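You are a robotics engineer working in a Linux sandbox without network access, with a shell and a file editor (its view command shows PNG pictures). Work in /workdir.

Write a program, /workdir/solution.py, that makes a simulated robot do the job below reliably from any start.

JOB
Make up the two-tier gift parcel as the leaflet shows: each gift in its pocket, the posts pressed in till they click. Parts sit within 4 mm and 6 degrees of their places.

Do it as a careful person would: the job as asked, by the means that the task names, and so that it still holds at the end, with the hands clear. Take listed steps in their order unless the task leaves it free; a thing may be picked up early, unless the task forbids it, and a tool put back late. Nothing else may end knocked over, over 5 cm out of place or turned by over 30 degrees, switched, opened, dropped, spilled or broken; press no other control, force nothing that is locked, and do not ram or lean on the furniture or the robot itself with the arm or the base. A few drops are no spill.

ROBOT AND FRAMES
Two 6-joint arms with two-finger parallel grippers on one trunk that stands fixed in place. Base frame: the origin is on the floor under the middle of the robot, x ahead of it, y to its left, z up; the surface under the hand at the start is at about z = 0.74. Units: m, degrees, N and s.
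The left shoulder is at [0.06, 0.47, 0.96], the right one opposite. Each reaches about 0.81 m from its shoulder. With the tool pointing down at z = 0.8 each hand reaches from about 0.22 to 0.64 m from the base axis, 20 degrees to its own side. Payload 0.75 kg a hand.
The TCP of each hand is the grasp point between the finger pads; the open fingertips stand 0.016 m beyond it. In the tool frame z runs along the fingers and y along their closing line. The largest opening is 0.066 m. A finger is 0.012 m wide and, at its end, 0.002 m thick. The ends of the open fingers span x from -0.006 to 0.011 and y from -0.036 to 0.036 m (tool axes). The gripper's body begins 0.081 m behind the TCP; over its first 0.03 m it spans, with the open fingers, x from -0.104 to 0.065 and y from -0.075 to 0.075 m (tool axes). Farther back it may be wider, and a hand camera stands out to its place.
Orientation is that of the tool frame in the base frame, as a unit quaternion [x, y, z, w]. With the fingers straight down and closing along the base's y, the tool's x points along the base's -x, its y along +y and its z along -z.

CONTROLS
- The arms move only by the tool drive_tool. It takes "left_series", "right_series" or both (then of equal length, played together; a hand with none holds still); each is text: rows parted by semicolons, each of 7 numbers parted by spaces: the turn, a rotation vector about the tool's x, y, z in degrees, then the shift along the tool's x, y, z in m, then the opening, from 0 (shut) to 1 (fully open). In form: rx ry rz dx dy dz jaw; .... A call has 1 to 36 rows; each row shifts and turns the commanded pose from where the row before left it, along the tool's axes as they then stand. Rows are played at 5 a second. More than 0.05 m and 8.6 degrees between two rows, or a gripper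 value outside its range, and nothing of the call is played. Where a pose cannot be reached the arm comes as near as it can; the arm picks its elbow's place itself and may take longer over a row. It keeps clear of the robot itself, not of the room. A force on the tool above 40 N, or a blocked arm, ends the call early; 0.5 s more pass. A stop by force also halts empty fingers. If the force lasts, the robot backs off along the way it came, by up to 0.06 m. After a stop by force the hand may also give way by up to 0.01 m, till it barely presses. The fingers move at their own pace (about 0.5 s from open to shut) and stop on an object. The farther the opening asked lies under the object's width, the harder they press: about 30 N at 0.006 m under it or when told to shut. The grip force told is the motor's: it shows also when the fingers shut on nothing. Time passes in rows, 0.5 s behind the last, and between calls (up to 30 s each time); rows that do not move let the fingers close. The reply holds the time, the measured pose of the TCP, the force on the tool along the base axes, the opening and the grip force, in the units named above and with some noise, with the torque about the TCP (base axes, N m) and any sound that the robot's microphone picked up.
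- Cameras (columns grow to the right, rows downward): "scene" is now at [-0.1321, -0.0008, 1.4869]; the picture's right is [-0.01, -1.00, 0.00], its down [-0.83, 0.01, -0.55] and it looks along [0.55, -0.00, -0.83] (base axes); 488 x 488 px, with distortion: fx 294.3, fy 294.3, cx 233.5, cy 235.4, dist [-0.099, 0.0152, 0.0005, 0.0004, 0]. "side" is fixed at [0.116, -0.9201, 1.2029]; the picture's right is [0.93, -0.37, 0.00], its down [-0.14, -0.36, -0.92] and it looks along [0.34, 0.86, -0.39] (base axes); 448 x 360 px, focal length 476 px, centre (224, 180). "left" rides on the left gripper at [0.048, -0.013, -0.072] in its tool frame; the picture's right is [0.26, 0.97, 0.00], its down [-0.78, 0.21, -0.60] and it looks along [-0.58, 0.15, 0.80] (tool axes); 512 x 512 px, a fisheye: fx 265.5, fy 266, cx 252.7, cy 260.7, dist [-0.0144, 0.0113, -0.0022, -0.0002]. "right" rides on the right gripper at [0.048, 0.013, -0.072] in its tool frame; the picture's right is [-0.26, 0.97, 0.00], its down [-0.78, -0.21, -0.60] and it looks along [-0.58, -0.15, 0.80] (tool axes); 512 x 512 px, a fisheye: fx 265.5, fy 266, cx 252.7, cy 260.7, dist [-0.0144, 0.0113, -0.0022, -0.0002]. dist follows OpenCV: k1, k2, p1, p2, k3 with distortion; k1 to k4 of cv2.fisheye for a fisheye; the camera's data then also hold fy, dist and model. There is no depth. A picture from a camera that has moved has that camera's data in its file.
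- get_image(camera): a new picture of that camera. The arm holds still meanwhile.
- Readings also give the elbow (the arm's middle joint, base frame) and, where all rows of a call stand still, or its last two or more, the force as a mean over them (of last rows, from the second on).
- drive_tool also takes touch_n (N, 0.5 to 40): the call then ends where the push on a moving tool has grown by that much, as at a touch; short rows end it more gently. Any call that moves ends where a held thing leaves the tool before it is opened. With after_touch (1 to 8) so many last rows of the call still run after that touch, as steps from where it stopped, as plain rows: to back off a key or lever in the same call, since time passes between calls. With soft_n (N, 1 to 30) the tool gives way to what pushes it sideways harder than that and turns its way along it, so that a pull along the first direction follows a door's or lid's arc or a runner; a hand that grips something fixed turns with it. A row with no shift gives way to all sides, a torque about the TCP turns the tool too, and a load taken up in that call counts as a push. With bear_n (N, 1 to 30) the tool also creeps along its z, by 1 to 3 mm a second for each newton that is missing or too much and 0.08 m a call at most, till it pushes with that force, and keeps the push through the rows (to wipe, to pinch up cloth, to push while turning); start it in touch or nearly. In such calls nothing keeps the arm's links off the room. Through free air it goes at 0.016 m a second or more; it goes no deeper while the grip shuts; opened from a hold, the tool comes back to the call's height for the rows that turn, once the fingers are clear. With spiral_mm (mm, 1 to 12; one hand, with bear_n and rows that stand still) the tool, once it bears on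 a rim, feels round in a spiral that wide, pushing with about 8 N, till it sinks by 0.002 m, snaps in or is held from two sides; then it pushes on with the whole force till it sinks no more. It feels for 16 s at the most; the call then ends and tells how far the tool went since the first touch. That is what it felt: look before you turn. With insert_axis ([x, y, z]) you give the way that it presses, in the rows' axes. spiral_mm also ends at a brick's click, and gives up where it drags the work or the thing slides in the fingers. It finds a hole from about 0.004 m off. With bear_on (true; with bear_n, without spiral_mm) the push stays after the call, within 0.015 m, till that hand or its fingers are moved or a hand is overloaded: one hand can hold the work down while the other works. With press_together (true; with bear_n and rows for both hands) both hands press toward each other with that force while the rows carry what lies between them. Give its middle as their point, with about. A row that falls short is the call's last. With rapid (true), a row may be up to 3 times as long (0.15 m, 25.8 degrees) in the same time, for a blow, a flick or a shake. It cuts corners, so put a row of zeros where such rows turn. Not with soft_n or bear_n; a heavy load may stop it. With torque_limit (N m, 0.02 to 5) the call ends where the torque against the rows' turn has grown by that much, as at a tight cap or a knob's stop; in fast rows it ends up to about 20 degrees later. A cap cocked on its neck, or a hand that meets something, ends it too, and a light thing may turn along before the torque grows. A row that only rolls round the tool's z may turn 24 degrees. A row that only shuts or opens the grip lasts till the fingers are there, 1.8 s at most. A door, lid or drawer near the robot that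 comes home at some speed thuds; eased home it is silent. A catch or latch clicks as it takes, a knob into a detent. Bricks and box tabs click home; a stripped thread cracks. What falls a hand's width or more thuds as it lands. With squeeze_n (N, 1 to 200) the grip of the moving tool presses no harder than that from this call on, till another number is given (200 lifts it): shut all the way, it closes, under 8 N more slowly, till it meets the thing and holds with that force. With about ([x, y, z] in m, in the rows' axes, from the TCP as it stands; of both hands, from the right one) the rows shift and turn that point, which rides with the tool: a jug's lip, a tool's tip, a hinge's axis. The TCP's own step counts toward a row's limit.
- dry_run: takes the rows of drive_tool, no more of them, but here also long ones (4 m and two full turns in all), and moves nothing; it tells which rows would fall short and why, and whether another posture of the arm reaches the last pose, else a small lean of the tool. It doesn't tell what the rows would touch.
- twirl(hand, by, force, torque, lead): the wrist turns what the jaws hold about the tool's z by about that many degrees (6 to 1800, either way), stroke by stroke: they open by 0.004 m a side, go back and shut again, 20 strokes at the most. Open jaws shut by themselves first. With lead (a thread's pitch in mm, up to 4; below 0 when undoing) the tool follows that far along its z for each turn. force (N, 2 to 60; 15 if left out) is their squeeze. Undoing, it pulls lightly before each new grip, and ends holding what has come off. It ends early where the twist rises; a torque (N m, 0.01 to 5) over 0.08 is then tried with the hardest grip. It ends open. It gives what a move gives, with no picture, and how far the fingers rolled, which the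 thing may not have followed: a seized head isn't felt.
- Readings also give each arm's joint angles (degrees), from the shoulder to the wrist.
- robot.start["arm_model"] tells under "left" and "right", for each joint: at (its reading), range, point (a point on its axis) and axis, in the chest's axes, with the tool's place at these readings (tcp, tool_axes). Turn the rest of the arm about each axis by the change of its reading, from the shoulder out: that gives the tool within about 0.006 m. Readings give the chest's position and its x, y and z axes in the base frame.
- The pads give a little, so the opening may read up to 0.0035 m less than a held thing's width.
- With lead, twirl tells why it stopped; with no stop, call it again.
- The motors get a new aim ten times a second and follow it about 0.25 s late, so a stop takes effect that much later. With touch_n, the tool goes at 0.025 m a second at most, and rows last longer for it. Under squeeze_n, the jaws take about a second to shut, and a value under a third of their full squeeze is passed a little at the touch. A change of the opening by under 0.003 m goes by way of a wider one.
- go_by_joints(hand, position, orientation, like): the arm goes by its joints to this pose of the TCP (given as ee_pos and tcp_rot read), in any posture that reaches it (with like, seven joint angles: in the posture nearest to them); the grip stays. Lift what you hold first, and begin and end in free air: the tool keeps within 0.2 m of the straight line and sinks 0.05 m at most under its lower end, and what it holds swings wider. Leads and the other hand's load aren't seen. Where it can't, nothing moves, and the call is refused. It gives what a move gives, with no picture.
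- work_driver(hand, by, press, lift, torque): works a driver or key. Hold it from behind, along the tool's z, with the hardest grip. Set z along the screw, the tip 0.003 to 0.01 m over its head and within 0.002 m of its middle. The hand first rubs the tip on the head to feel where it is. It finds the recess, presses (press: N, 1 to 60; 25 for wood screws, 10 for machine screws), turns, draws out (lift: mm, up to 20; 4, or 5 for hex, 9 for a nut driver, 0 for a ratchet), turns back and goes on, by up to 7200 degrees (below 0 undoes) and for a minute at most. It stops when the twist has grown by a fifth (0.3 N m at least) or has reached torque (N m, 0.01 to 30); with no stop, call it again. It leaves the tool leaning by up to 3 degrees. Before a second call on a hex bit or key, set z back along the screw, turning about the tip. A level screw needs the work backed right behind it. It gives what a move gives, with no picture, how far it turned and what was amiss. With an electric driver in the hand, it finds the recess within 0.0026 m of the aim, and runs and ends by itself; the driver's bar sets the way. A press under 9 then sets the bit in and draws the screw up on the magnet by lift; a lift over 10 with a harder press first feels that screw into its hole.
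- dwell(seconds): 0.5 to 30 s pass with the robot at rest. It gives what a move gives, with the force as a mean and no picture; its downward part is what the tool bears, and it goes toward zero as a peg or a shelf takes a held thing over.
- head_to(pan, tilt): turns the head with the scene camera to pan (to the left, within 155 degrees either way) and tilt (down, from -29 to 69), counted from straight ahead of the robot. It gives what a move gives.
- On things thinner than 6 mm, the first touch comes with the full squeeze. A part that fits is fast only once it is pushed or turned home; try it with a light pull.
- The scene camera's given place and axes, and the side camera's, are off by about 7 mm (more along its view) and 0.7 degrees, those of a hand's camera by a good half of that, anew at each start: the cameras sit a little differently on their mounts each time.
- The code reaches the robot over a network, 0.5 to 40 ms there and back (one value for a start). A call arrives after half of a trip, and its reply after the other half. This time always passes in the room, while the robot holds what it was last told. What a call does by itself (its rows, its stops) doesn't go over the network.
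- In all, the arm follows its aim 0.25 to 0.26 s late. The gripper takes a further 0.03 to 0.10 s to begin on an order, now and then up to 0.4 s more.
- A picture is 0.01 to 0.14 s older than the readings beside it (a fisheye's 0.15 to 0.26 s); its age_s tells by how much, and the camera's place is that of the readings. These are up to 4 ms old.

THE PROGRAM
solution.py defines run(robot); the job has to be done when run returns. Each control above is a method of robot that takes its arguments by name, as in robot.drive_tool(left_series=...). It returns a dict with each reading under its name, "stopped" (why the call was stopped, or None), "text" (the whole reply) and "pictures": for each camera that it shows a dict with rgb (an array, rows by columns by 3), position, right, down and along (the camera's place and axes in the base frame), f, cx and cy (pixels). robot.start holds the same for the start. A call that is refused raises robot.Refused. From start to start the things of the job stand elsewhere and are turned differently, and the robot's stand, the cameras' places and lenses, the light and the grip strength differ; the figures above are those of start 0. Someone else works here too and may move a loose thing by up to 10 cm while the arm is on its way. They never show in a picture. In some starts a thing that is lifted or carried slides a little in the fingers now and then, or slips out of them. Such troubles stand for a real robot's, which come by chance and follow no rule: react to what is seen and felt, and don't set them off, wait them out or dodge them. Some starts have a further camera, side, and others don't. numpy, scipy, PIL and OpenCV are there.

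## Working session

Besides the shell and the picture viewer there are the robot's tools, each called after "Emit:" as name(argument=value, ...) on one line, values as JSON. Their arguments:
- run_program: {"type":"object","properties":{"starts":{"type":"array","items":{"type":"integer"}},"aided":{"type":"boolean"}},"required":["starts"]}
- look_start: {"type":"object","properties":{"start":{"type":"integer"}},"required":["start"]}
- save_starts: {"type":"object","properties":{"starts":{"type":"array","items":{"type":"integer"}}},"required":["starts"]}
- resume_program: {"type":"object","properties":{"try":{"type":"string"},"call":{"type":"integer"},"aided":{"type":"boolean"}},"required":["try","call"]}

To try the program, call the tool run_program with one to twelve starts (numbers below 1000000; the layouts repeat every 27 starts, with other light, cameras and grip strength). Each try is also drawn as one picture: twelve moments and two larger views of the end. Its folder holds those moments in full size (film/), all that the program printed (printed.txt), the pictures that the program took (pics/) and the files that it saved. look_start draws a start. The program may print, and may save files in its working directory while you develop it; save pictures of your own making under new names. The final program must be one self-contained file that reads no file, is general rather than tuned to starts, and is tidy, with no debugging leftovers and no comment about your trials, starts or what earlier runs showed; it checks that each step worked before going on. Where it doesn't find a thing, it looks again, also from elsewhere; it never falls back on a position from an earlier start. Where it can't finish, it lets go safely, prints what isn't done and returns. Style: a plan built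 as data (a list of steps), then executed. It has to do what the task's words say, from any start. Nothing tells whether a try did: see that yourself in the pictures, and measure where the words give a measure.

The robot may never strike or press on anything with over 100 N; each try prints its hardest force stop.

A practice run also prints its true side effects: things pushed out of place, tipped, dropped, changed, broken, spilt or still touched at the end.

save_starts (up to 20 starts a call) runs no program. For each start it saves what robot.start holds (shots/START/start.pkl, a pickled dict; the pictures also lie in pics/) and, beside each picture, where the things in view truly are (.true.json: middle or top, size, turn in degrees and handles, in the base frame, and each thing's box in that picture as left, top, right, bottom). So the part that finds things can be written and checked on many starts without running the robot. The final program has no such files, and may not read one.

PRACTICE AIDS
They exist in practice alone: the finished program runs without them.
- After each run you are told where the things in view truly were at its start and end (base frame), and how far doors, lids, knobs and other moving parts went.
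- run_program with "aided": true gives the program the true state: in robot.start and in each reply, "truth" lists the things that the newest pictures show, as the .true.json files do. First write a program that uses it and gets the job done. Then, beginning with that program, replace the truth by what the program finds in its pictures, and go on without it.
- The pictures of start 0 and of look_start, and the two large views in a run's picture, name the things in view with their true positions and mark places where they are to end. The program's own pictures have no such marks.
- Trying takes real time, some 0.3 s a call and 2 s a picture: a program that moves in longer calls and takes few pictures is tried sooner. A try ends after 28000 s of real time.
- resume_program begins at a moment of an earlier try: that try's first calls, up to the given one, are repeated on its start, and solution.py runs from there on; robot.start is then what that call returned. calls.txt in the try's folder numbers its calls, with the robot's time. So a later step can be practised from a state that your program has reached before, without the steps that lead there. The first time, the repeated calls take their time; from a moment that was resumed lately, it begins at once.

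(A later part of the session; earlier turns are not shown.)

View /workdir/tmp/m.png

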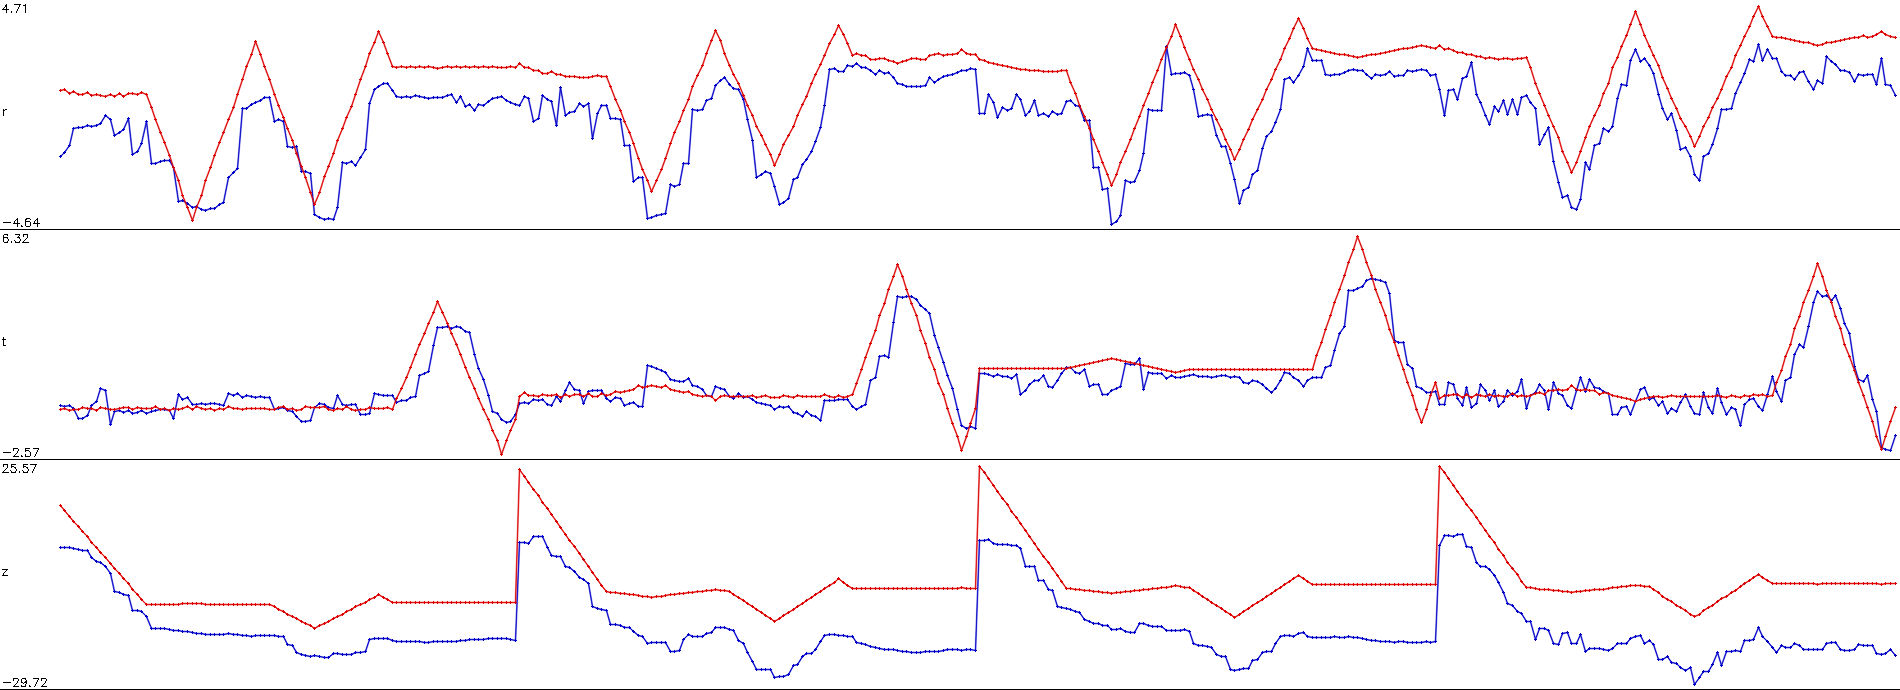

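```bash
cd /workdir/dev; cat src/a_head.py src/b_geometry.py src/c_arm.py
```

```text
"""Makes up the two-tier gift parcel of the leaflet.

Lengths are in metres and angles in degrees; a pose is a 4 x 4 matrix in the base frame.
"""
import copy
import functools
import itertools
from dataclasses import dataclass, field

import cv2
import numpy as np
from scipy.optimize import least_squares
from scipy.spatial import ConvexHull
from scipy.spatial.transform import Rotation

cv2.setNumThreads(1)

MM = 0.001
TABLE = 0.74


class Trouble(Exception):
    """A step did not work."""


# ---------------------------------------------------------------- geometry

def turn(axis, degrees):
    """Poses turned about axis 'x', 'y' or 'z'."""
    angle = np.radians(degrees)
    i, j = {"x": (1, 2), "y": (2, 0), "z": (0, 1)}[axis]
    pose = np.tile(np.eye(4), np.shape(angle) + (1, 1))
    pose[..., i, i] = pose[..., j, j] = np.cos(angle)
    pose[..., j, i] = np.sin(angle)
    pose[..., i, j] = -np.sin(angle)
    return pose


def shift(x=0.0, y=0.0, z=0.0):
    place = np.stack(np.broadcast_arrays(x, y, z), axis=-1)
    pose = np.tile(np.eye(4), place.shape[:-1] + (1, 1))
    pose[..., :3, 3] = place
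    return pose


def inverse(pose):
    return np.linalg.inv(pose)


def carry(pose, points):
    """Points of a body in the outer frame, for one pose or for each of several."""
    moved = np.asarray(points) @ np.swapaxes(pose[..., :3, :3], -1, -2)
    return moved + (pose[..., None, :3, 3] if np.ndim(points) > 1 else pose[..., :3, 3])


def twist(vector):
    """The pose given by a shift and a rotation vector in radians."""
    pose = np.eye(4)
    pose[:3, :3] = cv2.Rodrigues(np.array(vector[3:], float))[0]
    pose[:3, 3] = vector[:3]
    return pose


def untwist(pose):
    return np.concatenate([pose[..., :3, 3], Rotation.from_matrix(pose[..., :3, :3]).as_rotvec()], axis=-1)


def norm(vectors):
    return np.linalg.norm(vectors, axis=-1)


def unit(vectors):
    return vectors / np.maximum(norm(vectors), 1e-12)[..., None]


def angle_between(a, b):
    cosine = ((a[..., :3, :3] * b[..., :3, :3]).sum((-1, -2)) - 1) / 2
    return np.degrees(np.arccos(np.clip(cosine, -1, 1)))


def lean(pose):
    """The angle between a pose's z axis and the vertical."""
    return np.degrees(np.arccos(np.clip(pose[..., 2, 2], -1, 1)))


def heading(vector):
    return np.degrees(np.arctan2(vector[..., 1], vector[..., 0]))


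def level(pose):
    return shift(*pose[:3, 3]) @ turn("z", heading(pose[:3, 0]))


def grid(*axes):
    return np.stack(np.meshgrid(*axes, indexing="ij"), axis=-1).reshape(-1, len(axes))


def spread(x, y, z, rx, ry, rz):
    """How far a pose may be off, from millimetres and degrees."""
    return np.r_[np.array([x, y, z]) * MM, np.radians([rx, ry, rz])]



# ---------------------------------------------------------------- arms

UPPER_ARM = np.array([0.06, 0.0, 0.3])
FOREARM = 0.3
HAND = 0.2
FULL_REACH = 0.598
OPENING = 0.066
# By how much the command must lead each joint to keep it turning down (first row) or up, and
# what each metre of the arm's extension and each newton of load add to that.
LEADS = np.array([[-0.12, -0.7, -0.9, -0.22, -0.38, -0.3], [0.12, 0.35, 0.1, 0.22, 0.35, 0.3]])
LEADS_BY_EXTENSION = np.array([[0, -3.6, 0, 0, 0, 0], [0, -1.15, 0, 0, 0, 0]])
LEADS_BY_LOAD = np.array([[0, -0.26, -0.07, 0, 0, 0], [0, -0.08, -0.05, 0, 0, 0]])
SHOULDERS = {"left": np.array([0.06, 0.47, 0.96]), "right": np.array([0.06, -0.47, 0.96])}


def chain(joints):
    """The tool's pose as seen from the shoulder."""
    q = np.moveaxis(joints, -1, 0)
    return (turn("z", q[0]) @ turn("y", q[1]) @ shift(*UPPER_ARM) @ turn("y", q[2]) @ shift(z=FOREARM)
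            @ turn("z", q[3]) @ turn("y", q[4]) @ turn("z", q[5]) @ shift(z=HAND))


def unchain(pose):
    wrist, upper = pose[..., :3, 3] - HAND * pose[..., :3, 2], norm(UPPER_ARM)
    crook = np.arctan2(UPPER_ARM[0], UPPER_ARM[2])
    bend = np.arccos(np.clip((norm(wrist) ** 2 - upper ** 2 - FOREARM ** 2) / (2 * upper * FOREARM), -1, 1))
    rise = np.arctan2(norm(wrist[..., :2]), wrist[..., 2])
    rise = rise - np.arctan2(FOREARM * np.sin(bend), upper + FOREARM * np.cos(bend))
    q1, q2, q3 = heading(wrist), np.degrees(rise - crook), np.degrees(bend + crook)
    hand = turn("y", -q2 - q3) @ turn("z", -q1) @ pose
    roll = np.degrees(np.arctan2(hand[..., 2, 1], -hand[..., 2, 0]))
    return np.stack([q1, q2, q3, heading(hand[..., :3, 2]), lean(hand), roll], axis=-1)


def camera_pose(picture):
    pose = shift(*picture["position"])
    pose[:3, :3] = Rotation.from_matrix(np.c_[picture["right"], picture["down"], picture["along"]]).as_matrix()
    return pose


class Link:
    """The robot, with its newest readings."""

    def __init__(self, robot):
        self.robot, self.reply, self.clicks = robot, robot.start, 0

    def call(self, control, **arguments):
        try:
            self.reply = getattr(self.robot, control)(**arguments)
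        except self.robot.Refused as refusal:
            raise Trouble(f"{control} was refused: {refusal}") from refusal
        self.clicks += any(line.startswith("heard") and ("snap" in line or "click" in line)
                           for line in self.reply["text"].splitlines())

    def picture(self, camera):
        return self.robot.get_image(camera=camera)["pictures"][camera]


class Arm:
    """One arm: its calibration, and motion that allows for joint friction.

    Joint angles are those that the motors read; poses are true ones unless called told or aim.
    """

    def __init__(self, link, side):
        self.link, self.side, self.shoulder = link, side, SHOULDERS[side]
        self.base = self.told_base = shift(*self.shoulder)
        self.mount = self.told_mount = inverse(self.told_pose) @ camera_pose(self.reply["pictures"][side])
        self.flange = np.eye(4)
        self.offsets = np.zeros(6)      # true joint angles less the read ones
        self.aim = self.told_pose       # the commanded pose
        self.aim_known = False
        self.jaw = 1.0
        self.load = None                # the part in the hand
        self.learnt_leads = LEADS.copy()

    def forward(self, joints):
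        return self.base @ chain(joints + self.offsets) @ self.flange

    def solve(self, pose):
        return unchain(inverse(self.base) @ pose @ inverse(self.flange)) - self.offsets

    def told_joints(self, pose):
        return unchain(inverse(self.told_base) @ pose)

    def wrist(self, pose):
        """From the shoulder to the wrist."""
        return pose[..., :3, 3] - HAND * pose[..., :3, 2] - self.base[:3, 3]

    def reaches(self, pose):
        """Whether the pose lies within reach and well away from joint ends and a straight wrist."""
        q = self.solve(pose)
        wrist = self.wrist(pose)
        return ((norm(wrist) < FULL_REACH) & (norm(wrist[..., :2]) > 0.17) & (abs(q[..., 0]) < 95)
                & (q[..., 1] < 67.5) & (abs(q[..., 3]) < 130) & (q[..., 4] > 14) & (q[..., 4] < 118)
                & (abs(q[..., 5]) < 163))

    @property
    def reply(self):
        return self.link.reply

    @property
    def told_pose(self):
        pose = shift(*self.reply[self.side + "_ee_pos"])
        pose[:3, :3] = Rotation.from_quat(self.reply[self.side + "_tcp_rot"]).as_matrix()
        return pose

    @property
    def joints(self):
        return self.told_joints(self.told_pose)

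    @property
    def pose(self):
        return self.forward(self.joints)

    @property
    def lead(self):
        return self.told_joints(self.aim) - self.joints

    @property
    def width(self):
        return self.reply[self.side + "_grip_width"]

    @property
    def force(self):
        return np.array(self.reply[self.side + "_force"])

    def play(self, commands, rests=0, **options):
        """Plays commanded joint angles as rows."""
        rows, poses, aim = [], [], self.aim
        for goal in self.told_base @ chain(np.reshape(commands, (-1, 6))):
            step = untwist(inverse(aim) @ goal)
            count = int(max(norm(step[:3]) / 0.048, np.degrees(norm(step[3:])) / 8.3)) + 1
            for left in range(count, 0, -1):
                step = untwist(inverse(aim) @ goal) / left
                row = np.r_[np.degrees(step[3:]).round(1), step[:3].round(4)]
                aim = aim @ twist(np.r_[row[3:], np.radians(row[:3])])
                rows.append(row)
                poses.append(aim)
        rows += [np.zeros(6)] * rests
        poses += [aim] * rests
        for first in range(0, len(rows), 36):
            series = ";".join(" ".join(f"{value:.4f}" for value in (*row, self.jaw)) for row in rows[first:first + 36])
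            self.link.call("drive_tool", **{self.side + "_series": series}, **options)
            self.aim = poses[first:first + 36][-1]
            if options or self.reply["stopped"] or "out of reach" in self.reply["text"]:
                self.aim, self.aim_known = self.told_pose, False
                if not options:
                    raise Trouble(self.reply["stopped"] or f"the {self.side} arm fell short")

    def leads(self, joints):
        """The leads at which the joints turn down, and up."""
        weight = self.load.kind.weight if self.load else 0.0
        return self.learnt_leads + LEADS_BY_EXTENSION * norm(chain(joints)[:2, 3]) + LEADS_BY_LOAD * weight

    def follow(self, path, rests=0, learn=False):
        """Moves through joint angles, the command leading each joint by its friction."""
        lead, last, way, commands = np.clip(self.lead, *self.leads(self.joints)), self.joints, np.zeros(6), []
        for joints in path:
            moves = abs(joints - last) > 0.04
            way = np.where(moves, np.sign(joints - last), way)
            last = np.where(moves, joints, last)
            lead = np.select([way < 0, way > 0], self.leads(joints), lead)
            commands.append(joints + lead)
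        self.play(commands, rests)
        if learn:
            ran = (path[-1] - path[len(path) // 2]) * way > 0.4
            self.learnt_leads += 0.15 * np.clip(self.lead - lead, -0.6, 0.6) * ran * [way < 0, way > 0]

    def slide(self, goal, step=10 * MM, rests=0, learn=False):
        """Moves the tool along a straight line."""
        start = self.pose
        change = untwist(inverse(start) @ goal)
        count = int(max(norm(change[:3]) / step, np.degrees(norm(change[3:])) / 4)) + 1
        poses = np.array([start @ twist(change * part) for part in np.arange(1, count + 1) / count])
        self.follow(self.solve(poses), rests, learn)

    def sink(self, foot, mouth, depth, push, half_length=0.0):
        """Lowers a held part's foot (a pose in the tool frame) into a mouth, steering at each step.

        Ends at the depth, or where it meets the push, and tells how deep the foot is.
        """
        weights = np.array([1, 1, 1, 0.01, 0.01, half_length + 0.01]) / (0.1 * MM)
        reluctance = np.diag([3.0, 0.1, 6.0, 2.5, 1.0, 1.0])
        patience = 8
        for _ in range(45):
            joints = self.joints
            feet = self.forward(joints + np.r_[np.zeros((1, 6)), 0.1 * np.eye(6)]) @ foot
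            errors = np.c_[feet[:, :3, 3] - mouth[:3, 3], untwist(feet @ inverse(mouth))[:, 3:]]
            error, slopes = errors[0], (errors[1:] - errors[0]).T / 0.1
            height = error[2]
            if -height > depth or self.force[2] > push:
                break
            step = np.clip(max(height - 2.5 * MM, -height), 1.5 * MM, 4 * MM)
            at_rim = -0.5 * MM < height < 4 * MM
            wanted = -np.r_[error[:2], height if at_rim else step, error[3:]]
            weighted = slopes.T * weights ** 2
            change = np.linalg.solve(weighted @ slopes + reluctance ** 2, weighted @ wanted)
            aside = (wanted - slopes[:, 1] * wanted[2] / slopes[2, 1])[:2]
            astray = norm(aside) + abs(error[5]) * half_length
            wait = at_rim and astray > 0.55 * MM and patience > 0
            patience -= wait
            change *= 0.0 if at_rim and not wait else 0.8
            change[1] = 0.0 if wait else -step / slopes[2, 1]
            self.nudge(change, hold_height=wait)
        return -height

    def nudge(self, change, hold_height):
        """Turns the joints a little, skipping a part of their dead bands."""
        down, up = self.leads(self.joints)
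        low = np.where(change > 0.03, down + 0.68 * (up - down), down - 0.5)
        high = np.where(change < -0.03, up - 0.68 * (up - down), up + 0.5)
        low[1], high[1] = (up[1] - 1.0,) * 2 if hold_height else (up[1] - 0.25, up[1] + 3.5)
        self.play(self.joints + np.clip(self.lead, low, high) + change)

    def anchor(self):
        """Gives the arm an absolute command, so that its aim is known exactly. Needs free air."""
        aim = self.told_pose
        self.link.call("go_by_joints", hand=self.side, position=self.reply[self.side + "_ee_pos"],
                       orientation=self.reply[self.side + "_tcp_rot"])
        self.aim, self.aim_known = aim, True

    def set_jaw(self, width, rests=2):
        self.jaw = float(np.clip(width / OPENING, 0, 1))
        self.play([], rests)
```

```bash
cd /workdir/dev; cat src/d_shapes.py src/e_vision.py
```

```text
# ---------------------------------------------------------------- shapes, given in millimetres

def block(xs, ys, zs):
    return grid(xs, ys, zs) * MM


def ring(radius, count):
    angles = (np.arange(count) + 0.5) * 2 * np.pi / count
    return radius * np.c_[np.cos(angles), np.sin(angles), np.zeros(count)]


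def drum(radius, low, high, sides=16):
    return np.vstack([ring(radius, sides) + [0, 0, z] for z in (low, high)]) * MM


def pierces(planes, eye, points, margin=0.0, beyond=1.0):
    """Whether the sight lines to the points pass through a convex piece."""
    start = planes[:, :3] @ eye + planes[:, 3] - margin
    slope = (points - eye) @ planes[:, :3].T
    crossing = -start / np.where(abs(slope) < 1e-12, 1e-12, slope)
    enter = np.where(slope < 0, crossing, 0).max(-1)
    leave = np.where(slope < 0, beyond, crossing).min(-1)
    return np.maximum(enter, 0) < np.minimum(leave, beyond)


class Solid:
    """A body made of convex pieces, each given by its corners."""

    def __init__(self, *pieces, pitch=3 * MM):
        self.pieces, self.corners, self.planes, samples = pieces, np.vstack(pieces), [], []
        for index, corners in enumerate(pieces):
            hull = ConvexHull(corners)
            self.planes.append(np.unique(hull.equations.round(7), axis=0))
            for face, neighbours in enumerate(hull.neighbors):
                for other in neighbours[neighbours > face]:
                    normals = hull.equations[[face, other], :3]
                    if normals[0] @ normals[1] < 0.9999:
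                        a, b = corners[np.intersect1d(hull.simplices[face], hull.simplices[other])]
                        count = max(1, round(norm(b - a) / pitch))
                        samples += [np.r_[a + (b - a) * (k + 0.5) / count, unit(b - a), normals.ravel(), index]
                                    for k in range(count)]
        self.points, self.tangents, self.one_side, self.other_side, piece = np.split(np.array(samples), [3, 6, 9, 12], 1)
        self.piece = piece[:, 0].astype(int)

    def hides(self, eye, points, margin):
        return np.any([pierces(planes, eye, points, margin) for planes in self.planes], axis=0)

    def outline(self, eye):
        """Points on the silhouette, with tangents, outward directions and the piece of each."""
        sight = eye - self.points
        rim = np.flatnonzero((sight * self.one_side).sum(1) * (sight * self.other_side).sum(1) < 0)
        for index, planes in enumerate(self.planes):
            rim = rim[(self.piece[rim] == index) | ~pierces(planes, eye, self.points[rim], -0.1 * MM, beyond=9.0)]
        return self.points[rim], self.tangents[rim], (self.one_side + self.other_side)[rim], self.piece[rim]


def finger(side):
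    """The tip and the root of a finger of the shut hand."""
    sections = [block(xs, side * np.array(ys), [z]) for xs, ys, z in (
        ((-1.5, 8), (0, 3.1), 15.6), ((-16, 16), (0, 19), -20), ((-30, 30), (0, 29), -47), ((-24, 24), (0, 29), -70))]
    return Solid(np.vstack(sections[:2]), np.vstack(sections[1:]))


FINGERS = {side: finger(side) for side in (-1, 1)}
RAIL = Solid(block((-38, 25), (-78, 78), (-100, -68)), pitch=6 * MM)


class FingerTips:
    """The edges of the open fingertips as the hand's own camera sees them."""

    EDGES = (((8.0, 3.1, 15.6), (15.1, 18.9, -20), (0, 1, 0.5), 14),
             ((8.0, 0, 15.6), (-1.5, 0, 15.6), (0, 0, 1), 6),
             ((-1.5, 0, 15.6), (-14.7, 3.7, -20), (-1, -1, 0), 14))

    def __init__(self, width):
        self.width = width

    def outline(self, eye):
        rows = [np.array([(point + [0, self.width / 2 / MM, 0]) * MM, unit(np.subtract(b, a)), out]) * [1, side, 1]
                for side in (-1, 1) for a, b, out, count in self.EDGES
                for point in np.linspace(a, b, count + 4)[2:-2]]
        return *np.swapaxes(rows, 0, 1), np.zeros(len(rows), int)

    def contrast(self, view, profiles, kinds):
        finger_level = np.percentile(view.rgb[300:400, 60:450].mean(-1), 25)
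        return across(profiles).mean(-1), np.clip(profiles[:, 4:].mean(-1) / finger_level - 1.3, 0, 1)


@dataclass(frozen=True)
class Hollow:
    """A pocket or a hole in a tray; it is round unless it has a second half width."""
    x: float
    y: float
    half_x: float
    half_y: float = 0.0

    @property
    def shows_floor(self):
        return (self.half_y or self.half_x) > 10

    def holds(self, points, margin=0.0):
        away = abs(points[:, :2] / MM - [self.x, self.y])
        if self.half_y:
            return (away < np.add([self.half_x, self.half_y], margin)).all(1)
        return norm(away) < self.half_x + margin

    def rim(self):
        """Points on the rim, and the directions into the hollow."""
        if self.half_y:
            halves, points, inward = np.array([self.half_x, self.half_y, 0]), [], []
            for axis, side in itertools.product((0, 1), (-1, 1)):
                count = int(min(halves[1 - axis] / 2.5, 20))
                for along in np.linspace(-0.85, 0.85, count) if count > 1 else [0]:
                    points.append(halves * (side * np.eye(3)[axis] + along * np.eye(3)[1 - axis]))
                    inward.append(-side * np.eye(3)[axis])
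        else:
            points = ring(self.half_x, 32 if self.shows_floor else 12)
            inward = -unit(points)
        return (np.array(points) + [self.x, self.y, 0]) * MM, np.array(inward)


class TrayShape:
    """A rattan tray with a green insert; the origin is the middle of the insert's top."""

    TO_FLOOR, TO_SHADE, TO_RATTAN = range(3)

    def __init__(self, half_x, half_y, foot, depth, hollows):
        self.insert, self.hollows = Hollow(0, 0, half_x, half_y), hollows
        self.foot, self.depth = foot * MM, depth * MM
        xs, ys, zs = np.array([half_x, half_x + 7]), np.array([half_y, half_y + 7]), (-foot, 32 - foot)
        self.solid = Solid(block((-half_x, half_x), (-half_y, half_y), (-foot, 0)),
                           *(block(side * xs, (-ys[1], ys[1]), zs) for side in (-1, 1)),
                           *(block((-xs[1], xs[1]), side * ys, zs) for side in (-1, 1)), pitch=12 * MM)
        self.rims = {hollow: hollow.rim() for hollow in (self.insert, *hollows)}

    def outline(self, eye):
        def at_height(points, z):
            return points + (eye - points) * ((z - points[:, 2]) / (eye[2] - points[:, 2]))[:, None]

        points, inward = self.rims[self.insert]
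        edges = [(points, -inward, self.TO_RATTAN)]
        for hollow in self.hollows:
            points, inward = self.rims[hollow]
            if hollow.shows_floor:
                floor = points - [0, 0, self.depth]
                over_floor = hollow.holds(at_height(points, -self.depth), -1.5)
                over_wall = ((eye - points) * inward).sum(1) > 0.2 * eye[2]
                in_sight = hollow.holds(at_height(floor, 0), -3)
                edges += [(points[over_floor], inward[over_floor], self.TO_FLOOR),
                          (points[over_wall], inward[over_wall], self.TO_SHADE),
                          (floor[in_sight], inward[in_sight], self.TO_FLOOR)]
            else:
                edges.append((points, inward, self.TO_SHADE))
        points, outward = np.vstack([edge[0] for edge in edges]), np.vstack([edge[1] for edge in edges])
        kinds = np.concatenate([np.full(len(edge[0]), edge[2]) for edge in edges])
        seen = self.insert.holds(at_height(points, 8 * MM), -2.5)
        return points[seen], np.cross(outward[seen], [0, 0, 1]), outward[seen], kinds[seen]

    def contrast(self, view, profiles, kinds):
        change, to_shade = across(profiles), (kinds == self.TO_SHADE)[:, None]
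        return (np.where(to_shade, -change[..., 1], change[..., 0]),
                np.where(to_shade, greenness(profiles[:, :-4]), 1.0))

    def pattern(self, eye, pitch):
        """Points in the plane of the insert, with 1 where green is seen and -1 where it is not."""
        xs, ys = (np.arange(-n, n + 1) * pitch for n in (int((self.insert.half_x + 15) * MM / pitch),
                                                         int((self.insert.half_y + 15) * MM / pitch)))
        points = grid(xs, ys, [0.0])
        below = points + (points - eye) * self.depth / eye[2]
        green = self.insert.holds(points)
        for hollow in self.hollows:
            if hollow.shows_floor:
                green &= ~(hollow.holds(points) & hollow.holds(below))
        return points, np.where(green, 1.0, -1.0)


CARTON_POCKETS = [Hollow(x, 35, 29.15, 18.2) for x in (-66, 0, 66)]
JAR_POCKETS = [Hollow(x, -48, 23.15) for x in (-90, -30, 30, 90)]
POST_HOLES = [Hollow(x, y, 5.05) for x in (-112, 112) for y in (7, 63)]
LARGE_TRAY = TrayShape(127.7, 82.9, 21, 16.6, CARTON_POCKETS + JAR_POCKETS + POST_HOLES)

SWEET_POCKETS = [Hollow(x, 12, 15.1, 15.1) for x in (-76, -38, 0, 38, 76)]
PEG_HOLES = [Hollow(x, y, 4.55) for x in (-112, 112) for y in (-28, 28)]
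ARCH_HOLES = [Hollow(x, 0, 5.6) for x in (-112, 112)]
SLOT = Hollow(0, -30, 36, 2.4)
SMALL_TRAY = TrayShape(127.8, 45.7, 19, 14.6, SWEET_POCKETS + PEG_HOLES + ARCH_HOLES + [SLOT])


# ---------------------------------------------------------------- pictures

GAMMA = 2.2


def across(profiles):
    """The change of light over two pixels along profiles sampled every half pixel, in grey levels."""
    light = profiles ** GAMMA
    return (light[:, 4:] - light[:, :-4]) / (GAMMA * (profiles.mean(1, keepdims=True) + 10) ** (GAMMA - 1))


def greenness(rgb):
    red, green, blue = np.moveaxis(rgb, -1, 0)
    return np.clip(((green - red) / (green + 10) - 0.1) / 0.12, 0, 1) * (green > blue)


def sample(image, pixels):
    flat = pixels.reshape(-1, 2).astype(np.float32)
    padded = np.pad(flat, ((0, 1024 - len(flat) % 1024), (0, 0))).reshape(-1, 1024, 2)
    values = cv2.remap(image, padded, None, cv2.INTER_LINEAR).reshape(-1, *image.shape[2:])
    return values[:len(flat)].reshape(pixels.shape[:-1] + image.shape[2:]).astype(np.float32)


class View:
    """A picture and the place of its camera."""

    def __init__(self, picture, arm=None):
        light = cv2.GaussianBlur(picture["rgb"].astype(np.float32) ** GAMMA, (0, 0), 0.6)
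        self.rgb = np.round(light ** (1 / GAMMA)).astype(np.uint8)
        self.focal = np.array([picture["f"], picture.get("fy", picture["f"])])
        self.centre = np.array([picture["cx"], picture["cy"]])
        self.bend = picture.get("dist", np.zeros(4))
        self.fisheye = picture.get("model") == "fisheye"
        self.pose, self.tool = camera_pose(picture), None
        if arm:
            self.joints, self.width = arm.told_joints(self.pose @ inverse(arm.told_mount)), arm.width
            self.attach(arm)
        self.maps = {}

    def open(self):
        """1 for the pixels that show the room and not the camera's own hand."""
        mask = np.uint8(self.frames(np.dstack(np.indices(self.rgb.shape[:2])[::-1])))
        for solid, pose in self.own_hand()[1:]:
            for index in range(len(solid.pieces)):
                pixels = self.project(carry(pose, solid.points[solid.piece == index]))
                cv2.fillConvexPoly(mask, cv2.convexHull(np.int32(pixels)), 0)
        return cv2.erode(mask, np.ones((7, 7)))

    def attach(self, arm):
        """Places the camera by the arm's calibration."""
        self.tool = arm.forward(self.joints)
        self.pose = self.tool @ arm.mount

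    @property
    def eye(self):
        return self.pose[:3, 3]

    def project(self, points):
        local = (points - self.eye) @ self.pose[:3, :3]
        aside = np.hypot(local[..., 0], local[..., 1]) + 1e-12
        angle = np.arctan2(aside, local[..., 2])
        radius = np.minimum(angle, 1.6) if self.fisheye else np.tan(np.minimum(angle, 1.0))
        terms = self.bend[3::-1] if self.fisheye else self.bend[1::-1]
        radius = radius * np.polyval([*terms, 1.0], radius ** 2)
        return local[..., :2] * (radius / aside)[..., None] * self.focal + self.centre

    def frames(self, pixels):
        inside = ((pixels > 3) & (pixels < np.array(self.rgb.shape[1::-1]) - 4)).all(-1)
        return inside & (norm((pixels - self.centre) / self.focal) < 1.04) if self.fisheye else inside

    def own_hand(self):
        """The pieces of the hand that carries the camera, with their poses."""
        if self.tool is None:
            return []
        return [(RAIL, self.tool)] + [(solid, self.tool @ shift(y=side * self.width / 2))
                                      for side, solid in FINGERS.items()]

    def sees(self, points, bodies):
        seen = self.frames(self.project(points))
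        for solid, pose in bodies:
            back = inverse(pose)
            seen[seen] = ~solid.hides(carry(back, self.eye), carry(back, points[seen]), 1.2 * MM)
        return seen


@dataclass
class Fit:
    pose: np.ndarray
    information: np.ndarray     # about a twist at the pose's origin, along the axes that the fit was given
    matched: int                # edge points that lie where the pose puts them
    expected: int               # edge points in sight

    @property
    def quality(self):
        return self.matched / (self.expected + 10)


def find_edges(view, shape, pose, reach, bodies):
    """Seeks the shape's outline near where the pose puts it: model points, pixels, normals and weights."""
    points, tangents, outward, kinds = shape.outline(carry(inverse(pose), view.eye))
    seen = view.sees(carry(pose, points), bodies)
    points, tangents, outward, kinds = points[seen], tangents[seen], outward[seen], kinds[seen]
    pixels, along, out = view.project(carry(pose, np.array([points, points + 1e-4 * tangents, points + 1e-4 * outward])))
    normals = unit((along - pixels)[:, ::-1] * [-1, 1])
    normals *= np.sign(((out - pixels) * normals).sum(1))[:, None]
    steps = np.arange(-reach - 3, reach + 3.1, 0.5)
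    strength, trust = shape.contrast(view, sample(view.rgb, pixels[:, None] + normals[:, None] * steps[:, None]), kinds)
    before, middle, after, steps = strength[:, 3:-5], strength[:, 4:-4], strength[:, 5:-3], steps[6:-6]
    merit = (middle >= before) * (middle >= after) * (middle > 6) * np.sqrt(abs(middle)) * trust[:, 4:-4]
    best = np.arange(len(points)), (merit * np.exp(-0.3 * (steps / reach) ** 2)).argmax(1)
    curve = np.minimum(before[best] - 2 * middle[best] + after[best], -1e-6)
    away = steps[best[1]] + 0.25 * (before[best] - after[best]) / curve
    weights = np.clip(merit[best] / 4, 0, 1)
    return points, pixels + normals * np.where(weights > 0, away, 0)[:, None], normals, weights


def fit(shape, guess, views, doubt, reaches=(7, 4, 2, 2), bodies=(), axes=np.eye(4), hand_hides=True):
    """Fits a pose to the edges in the views. The guess is off by about `doubt` along the given axes."""
    frame = axes.copy()
    frame[:3, 3] = guess[:3, 3]
    change, pose = np.zeros(6), guess
    for reach in reaches:
        edges = [find_edges(view, shape, pose, reach, [*bodies, *(view.own_hand() if hand_hides else ())])
                 for view in views]
        weights = np.concatenate([edge[3] for edge in edges])
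        misses, slopes = [], []
        for view, (points, found, normals, _) in zip(views, edges):
            places = carry(pose, points)
            moved = (view.project(places + np.r_[np.zeros((1, 3)), frame[:3, :3].T * 1e-5][:, None]) * normals).sum(-1)
            slope = (moved[1:] - moved[0]).T / 1e-5
            slopes.append(np.c_[slope, np.cross((places - pose[:3, 3]) @ frame[:3, :3], slope)])
            misses.append((found * normals).sum(1) - moved[0])
        misses, slopes, step = np.concatenate(misses), np.vstack(slopes), np.zeros(6)
        for scale in reach / np.array([1.5, 2, 3, 4, 4, 4]):
            left = misses - slopes @ step
            weighted = slopes.T * weights / (scale ** 2 + left ** 2)
            information = weighted @ slopes
            step = np.linalg.solve(information + np.diag(doubt ** -2.0), weighted @ misses - change / doubt ** 2)
        change = change + step
        pose = frame @ twist(change) @ inverse(frame) @ guess
    return Fit(pose, information, int((weights[abs(left) < 1.0] > 0.25).sum()), len(weights))
```

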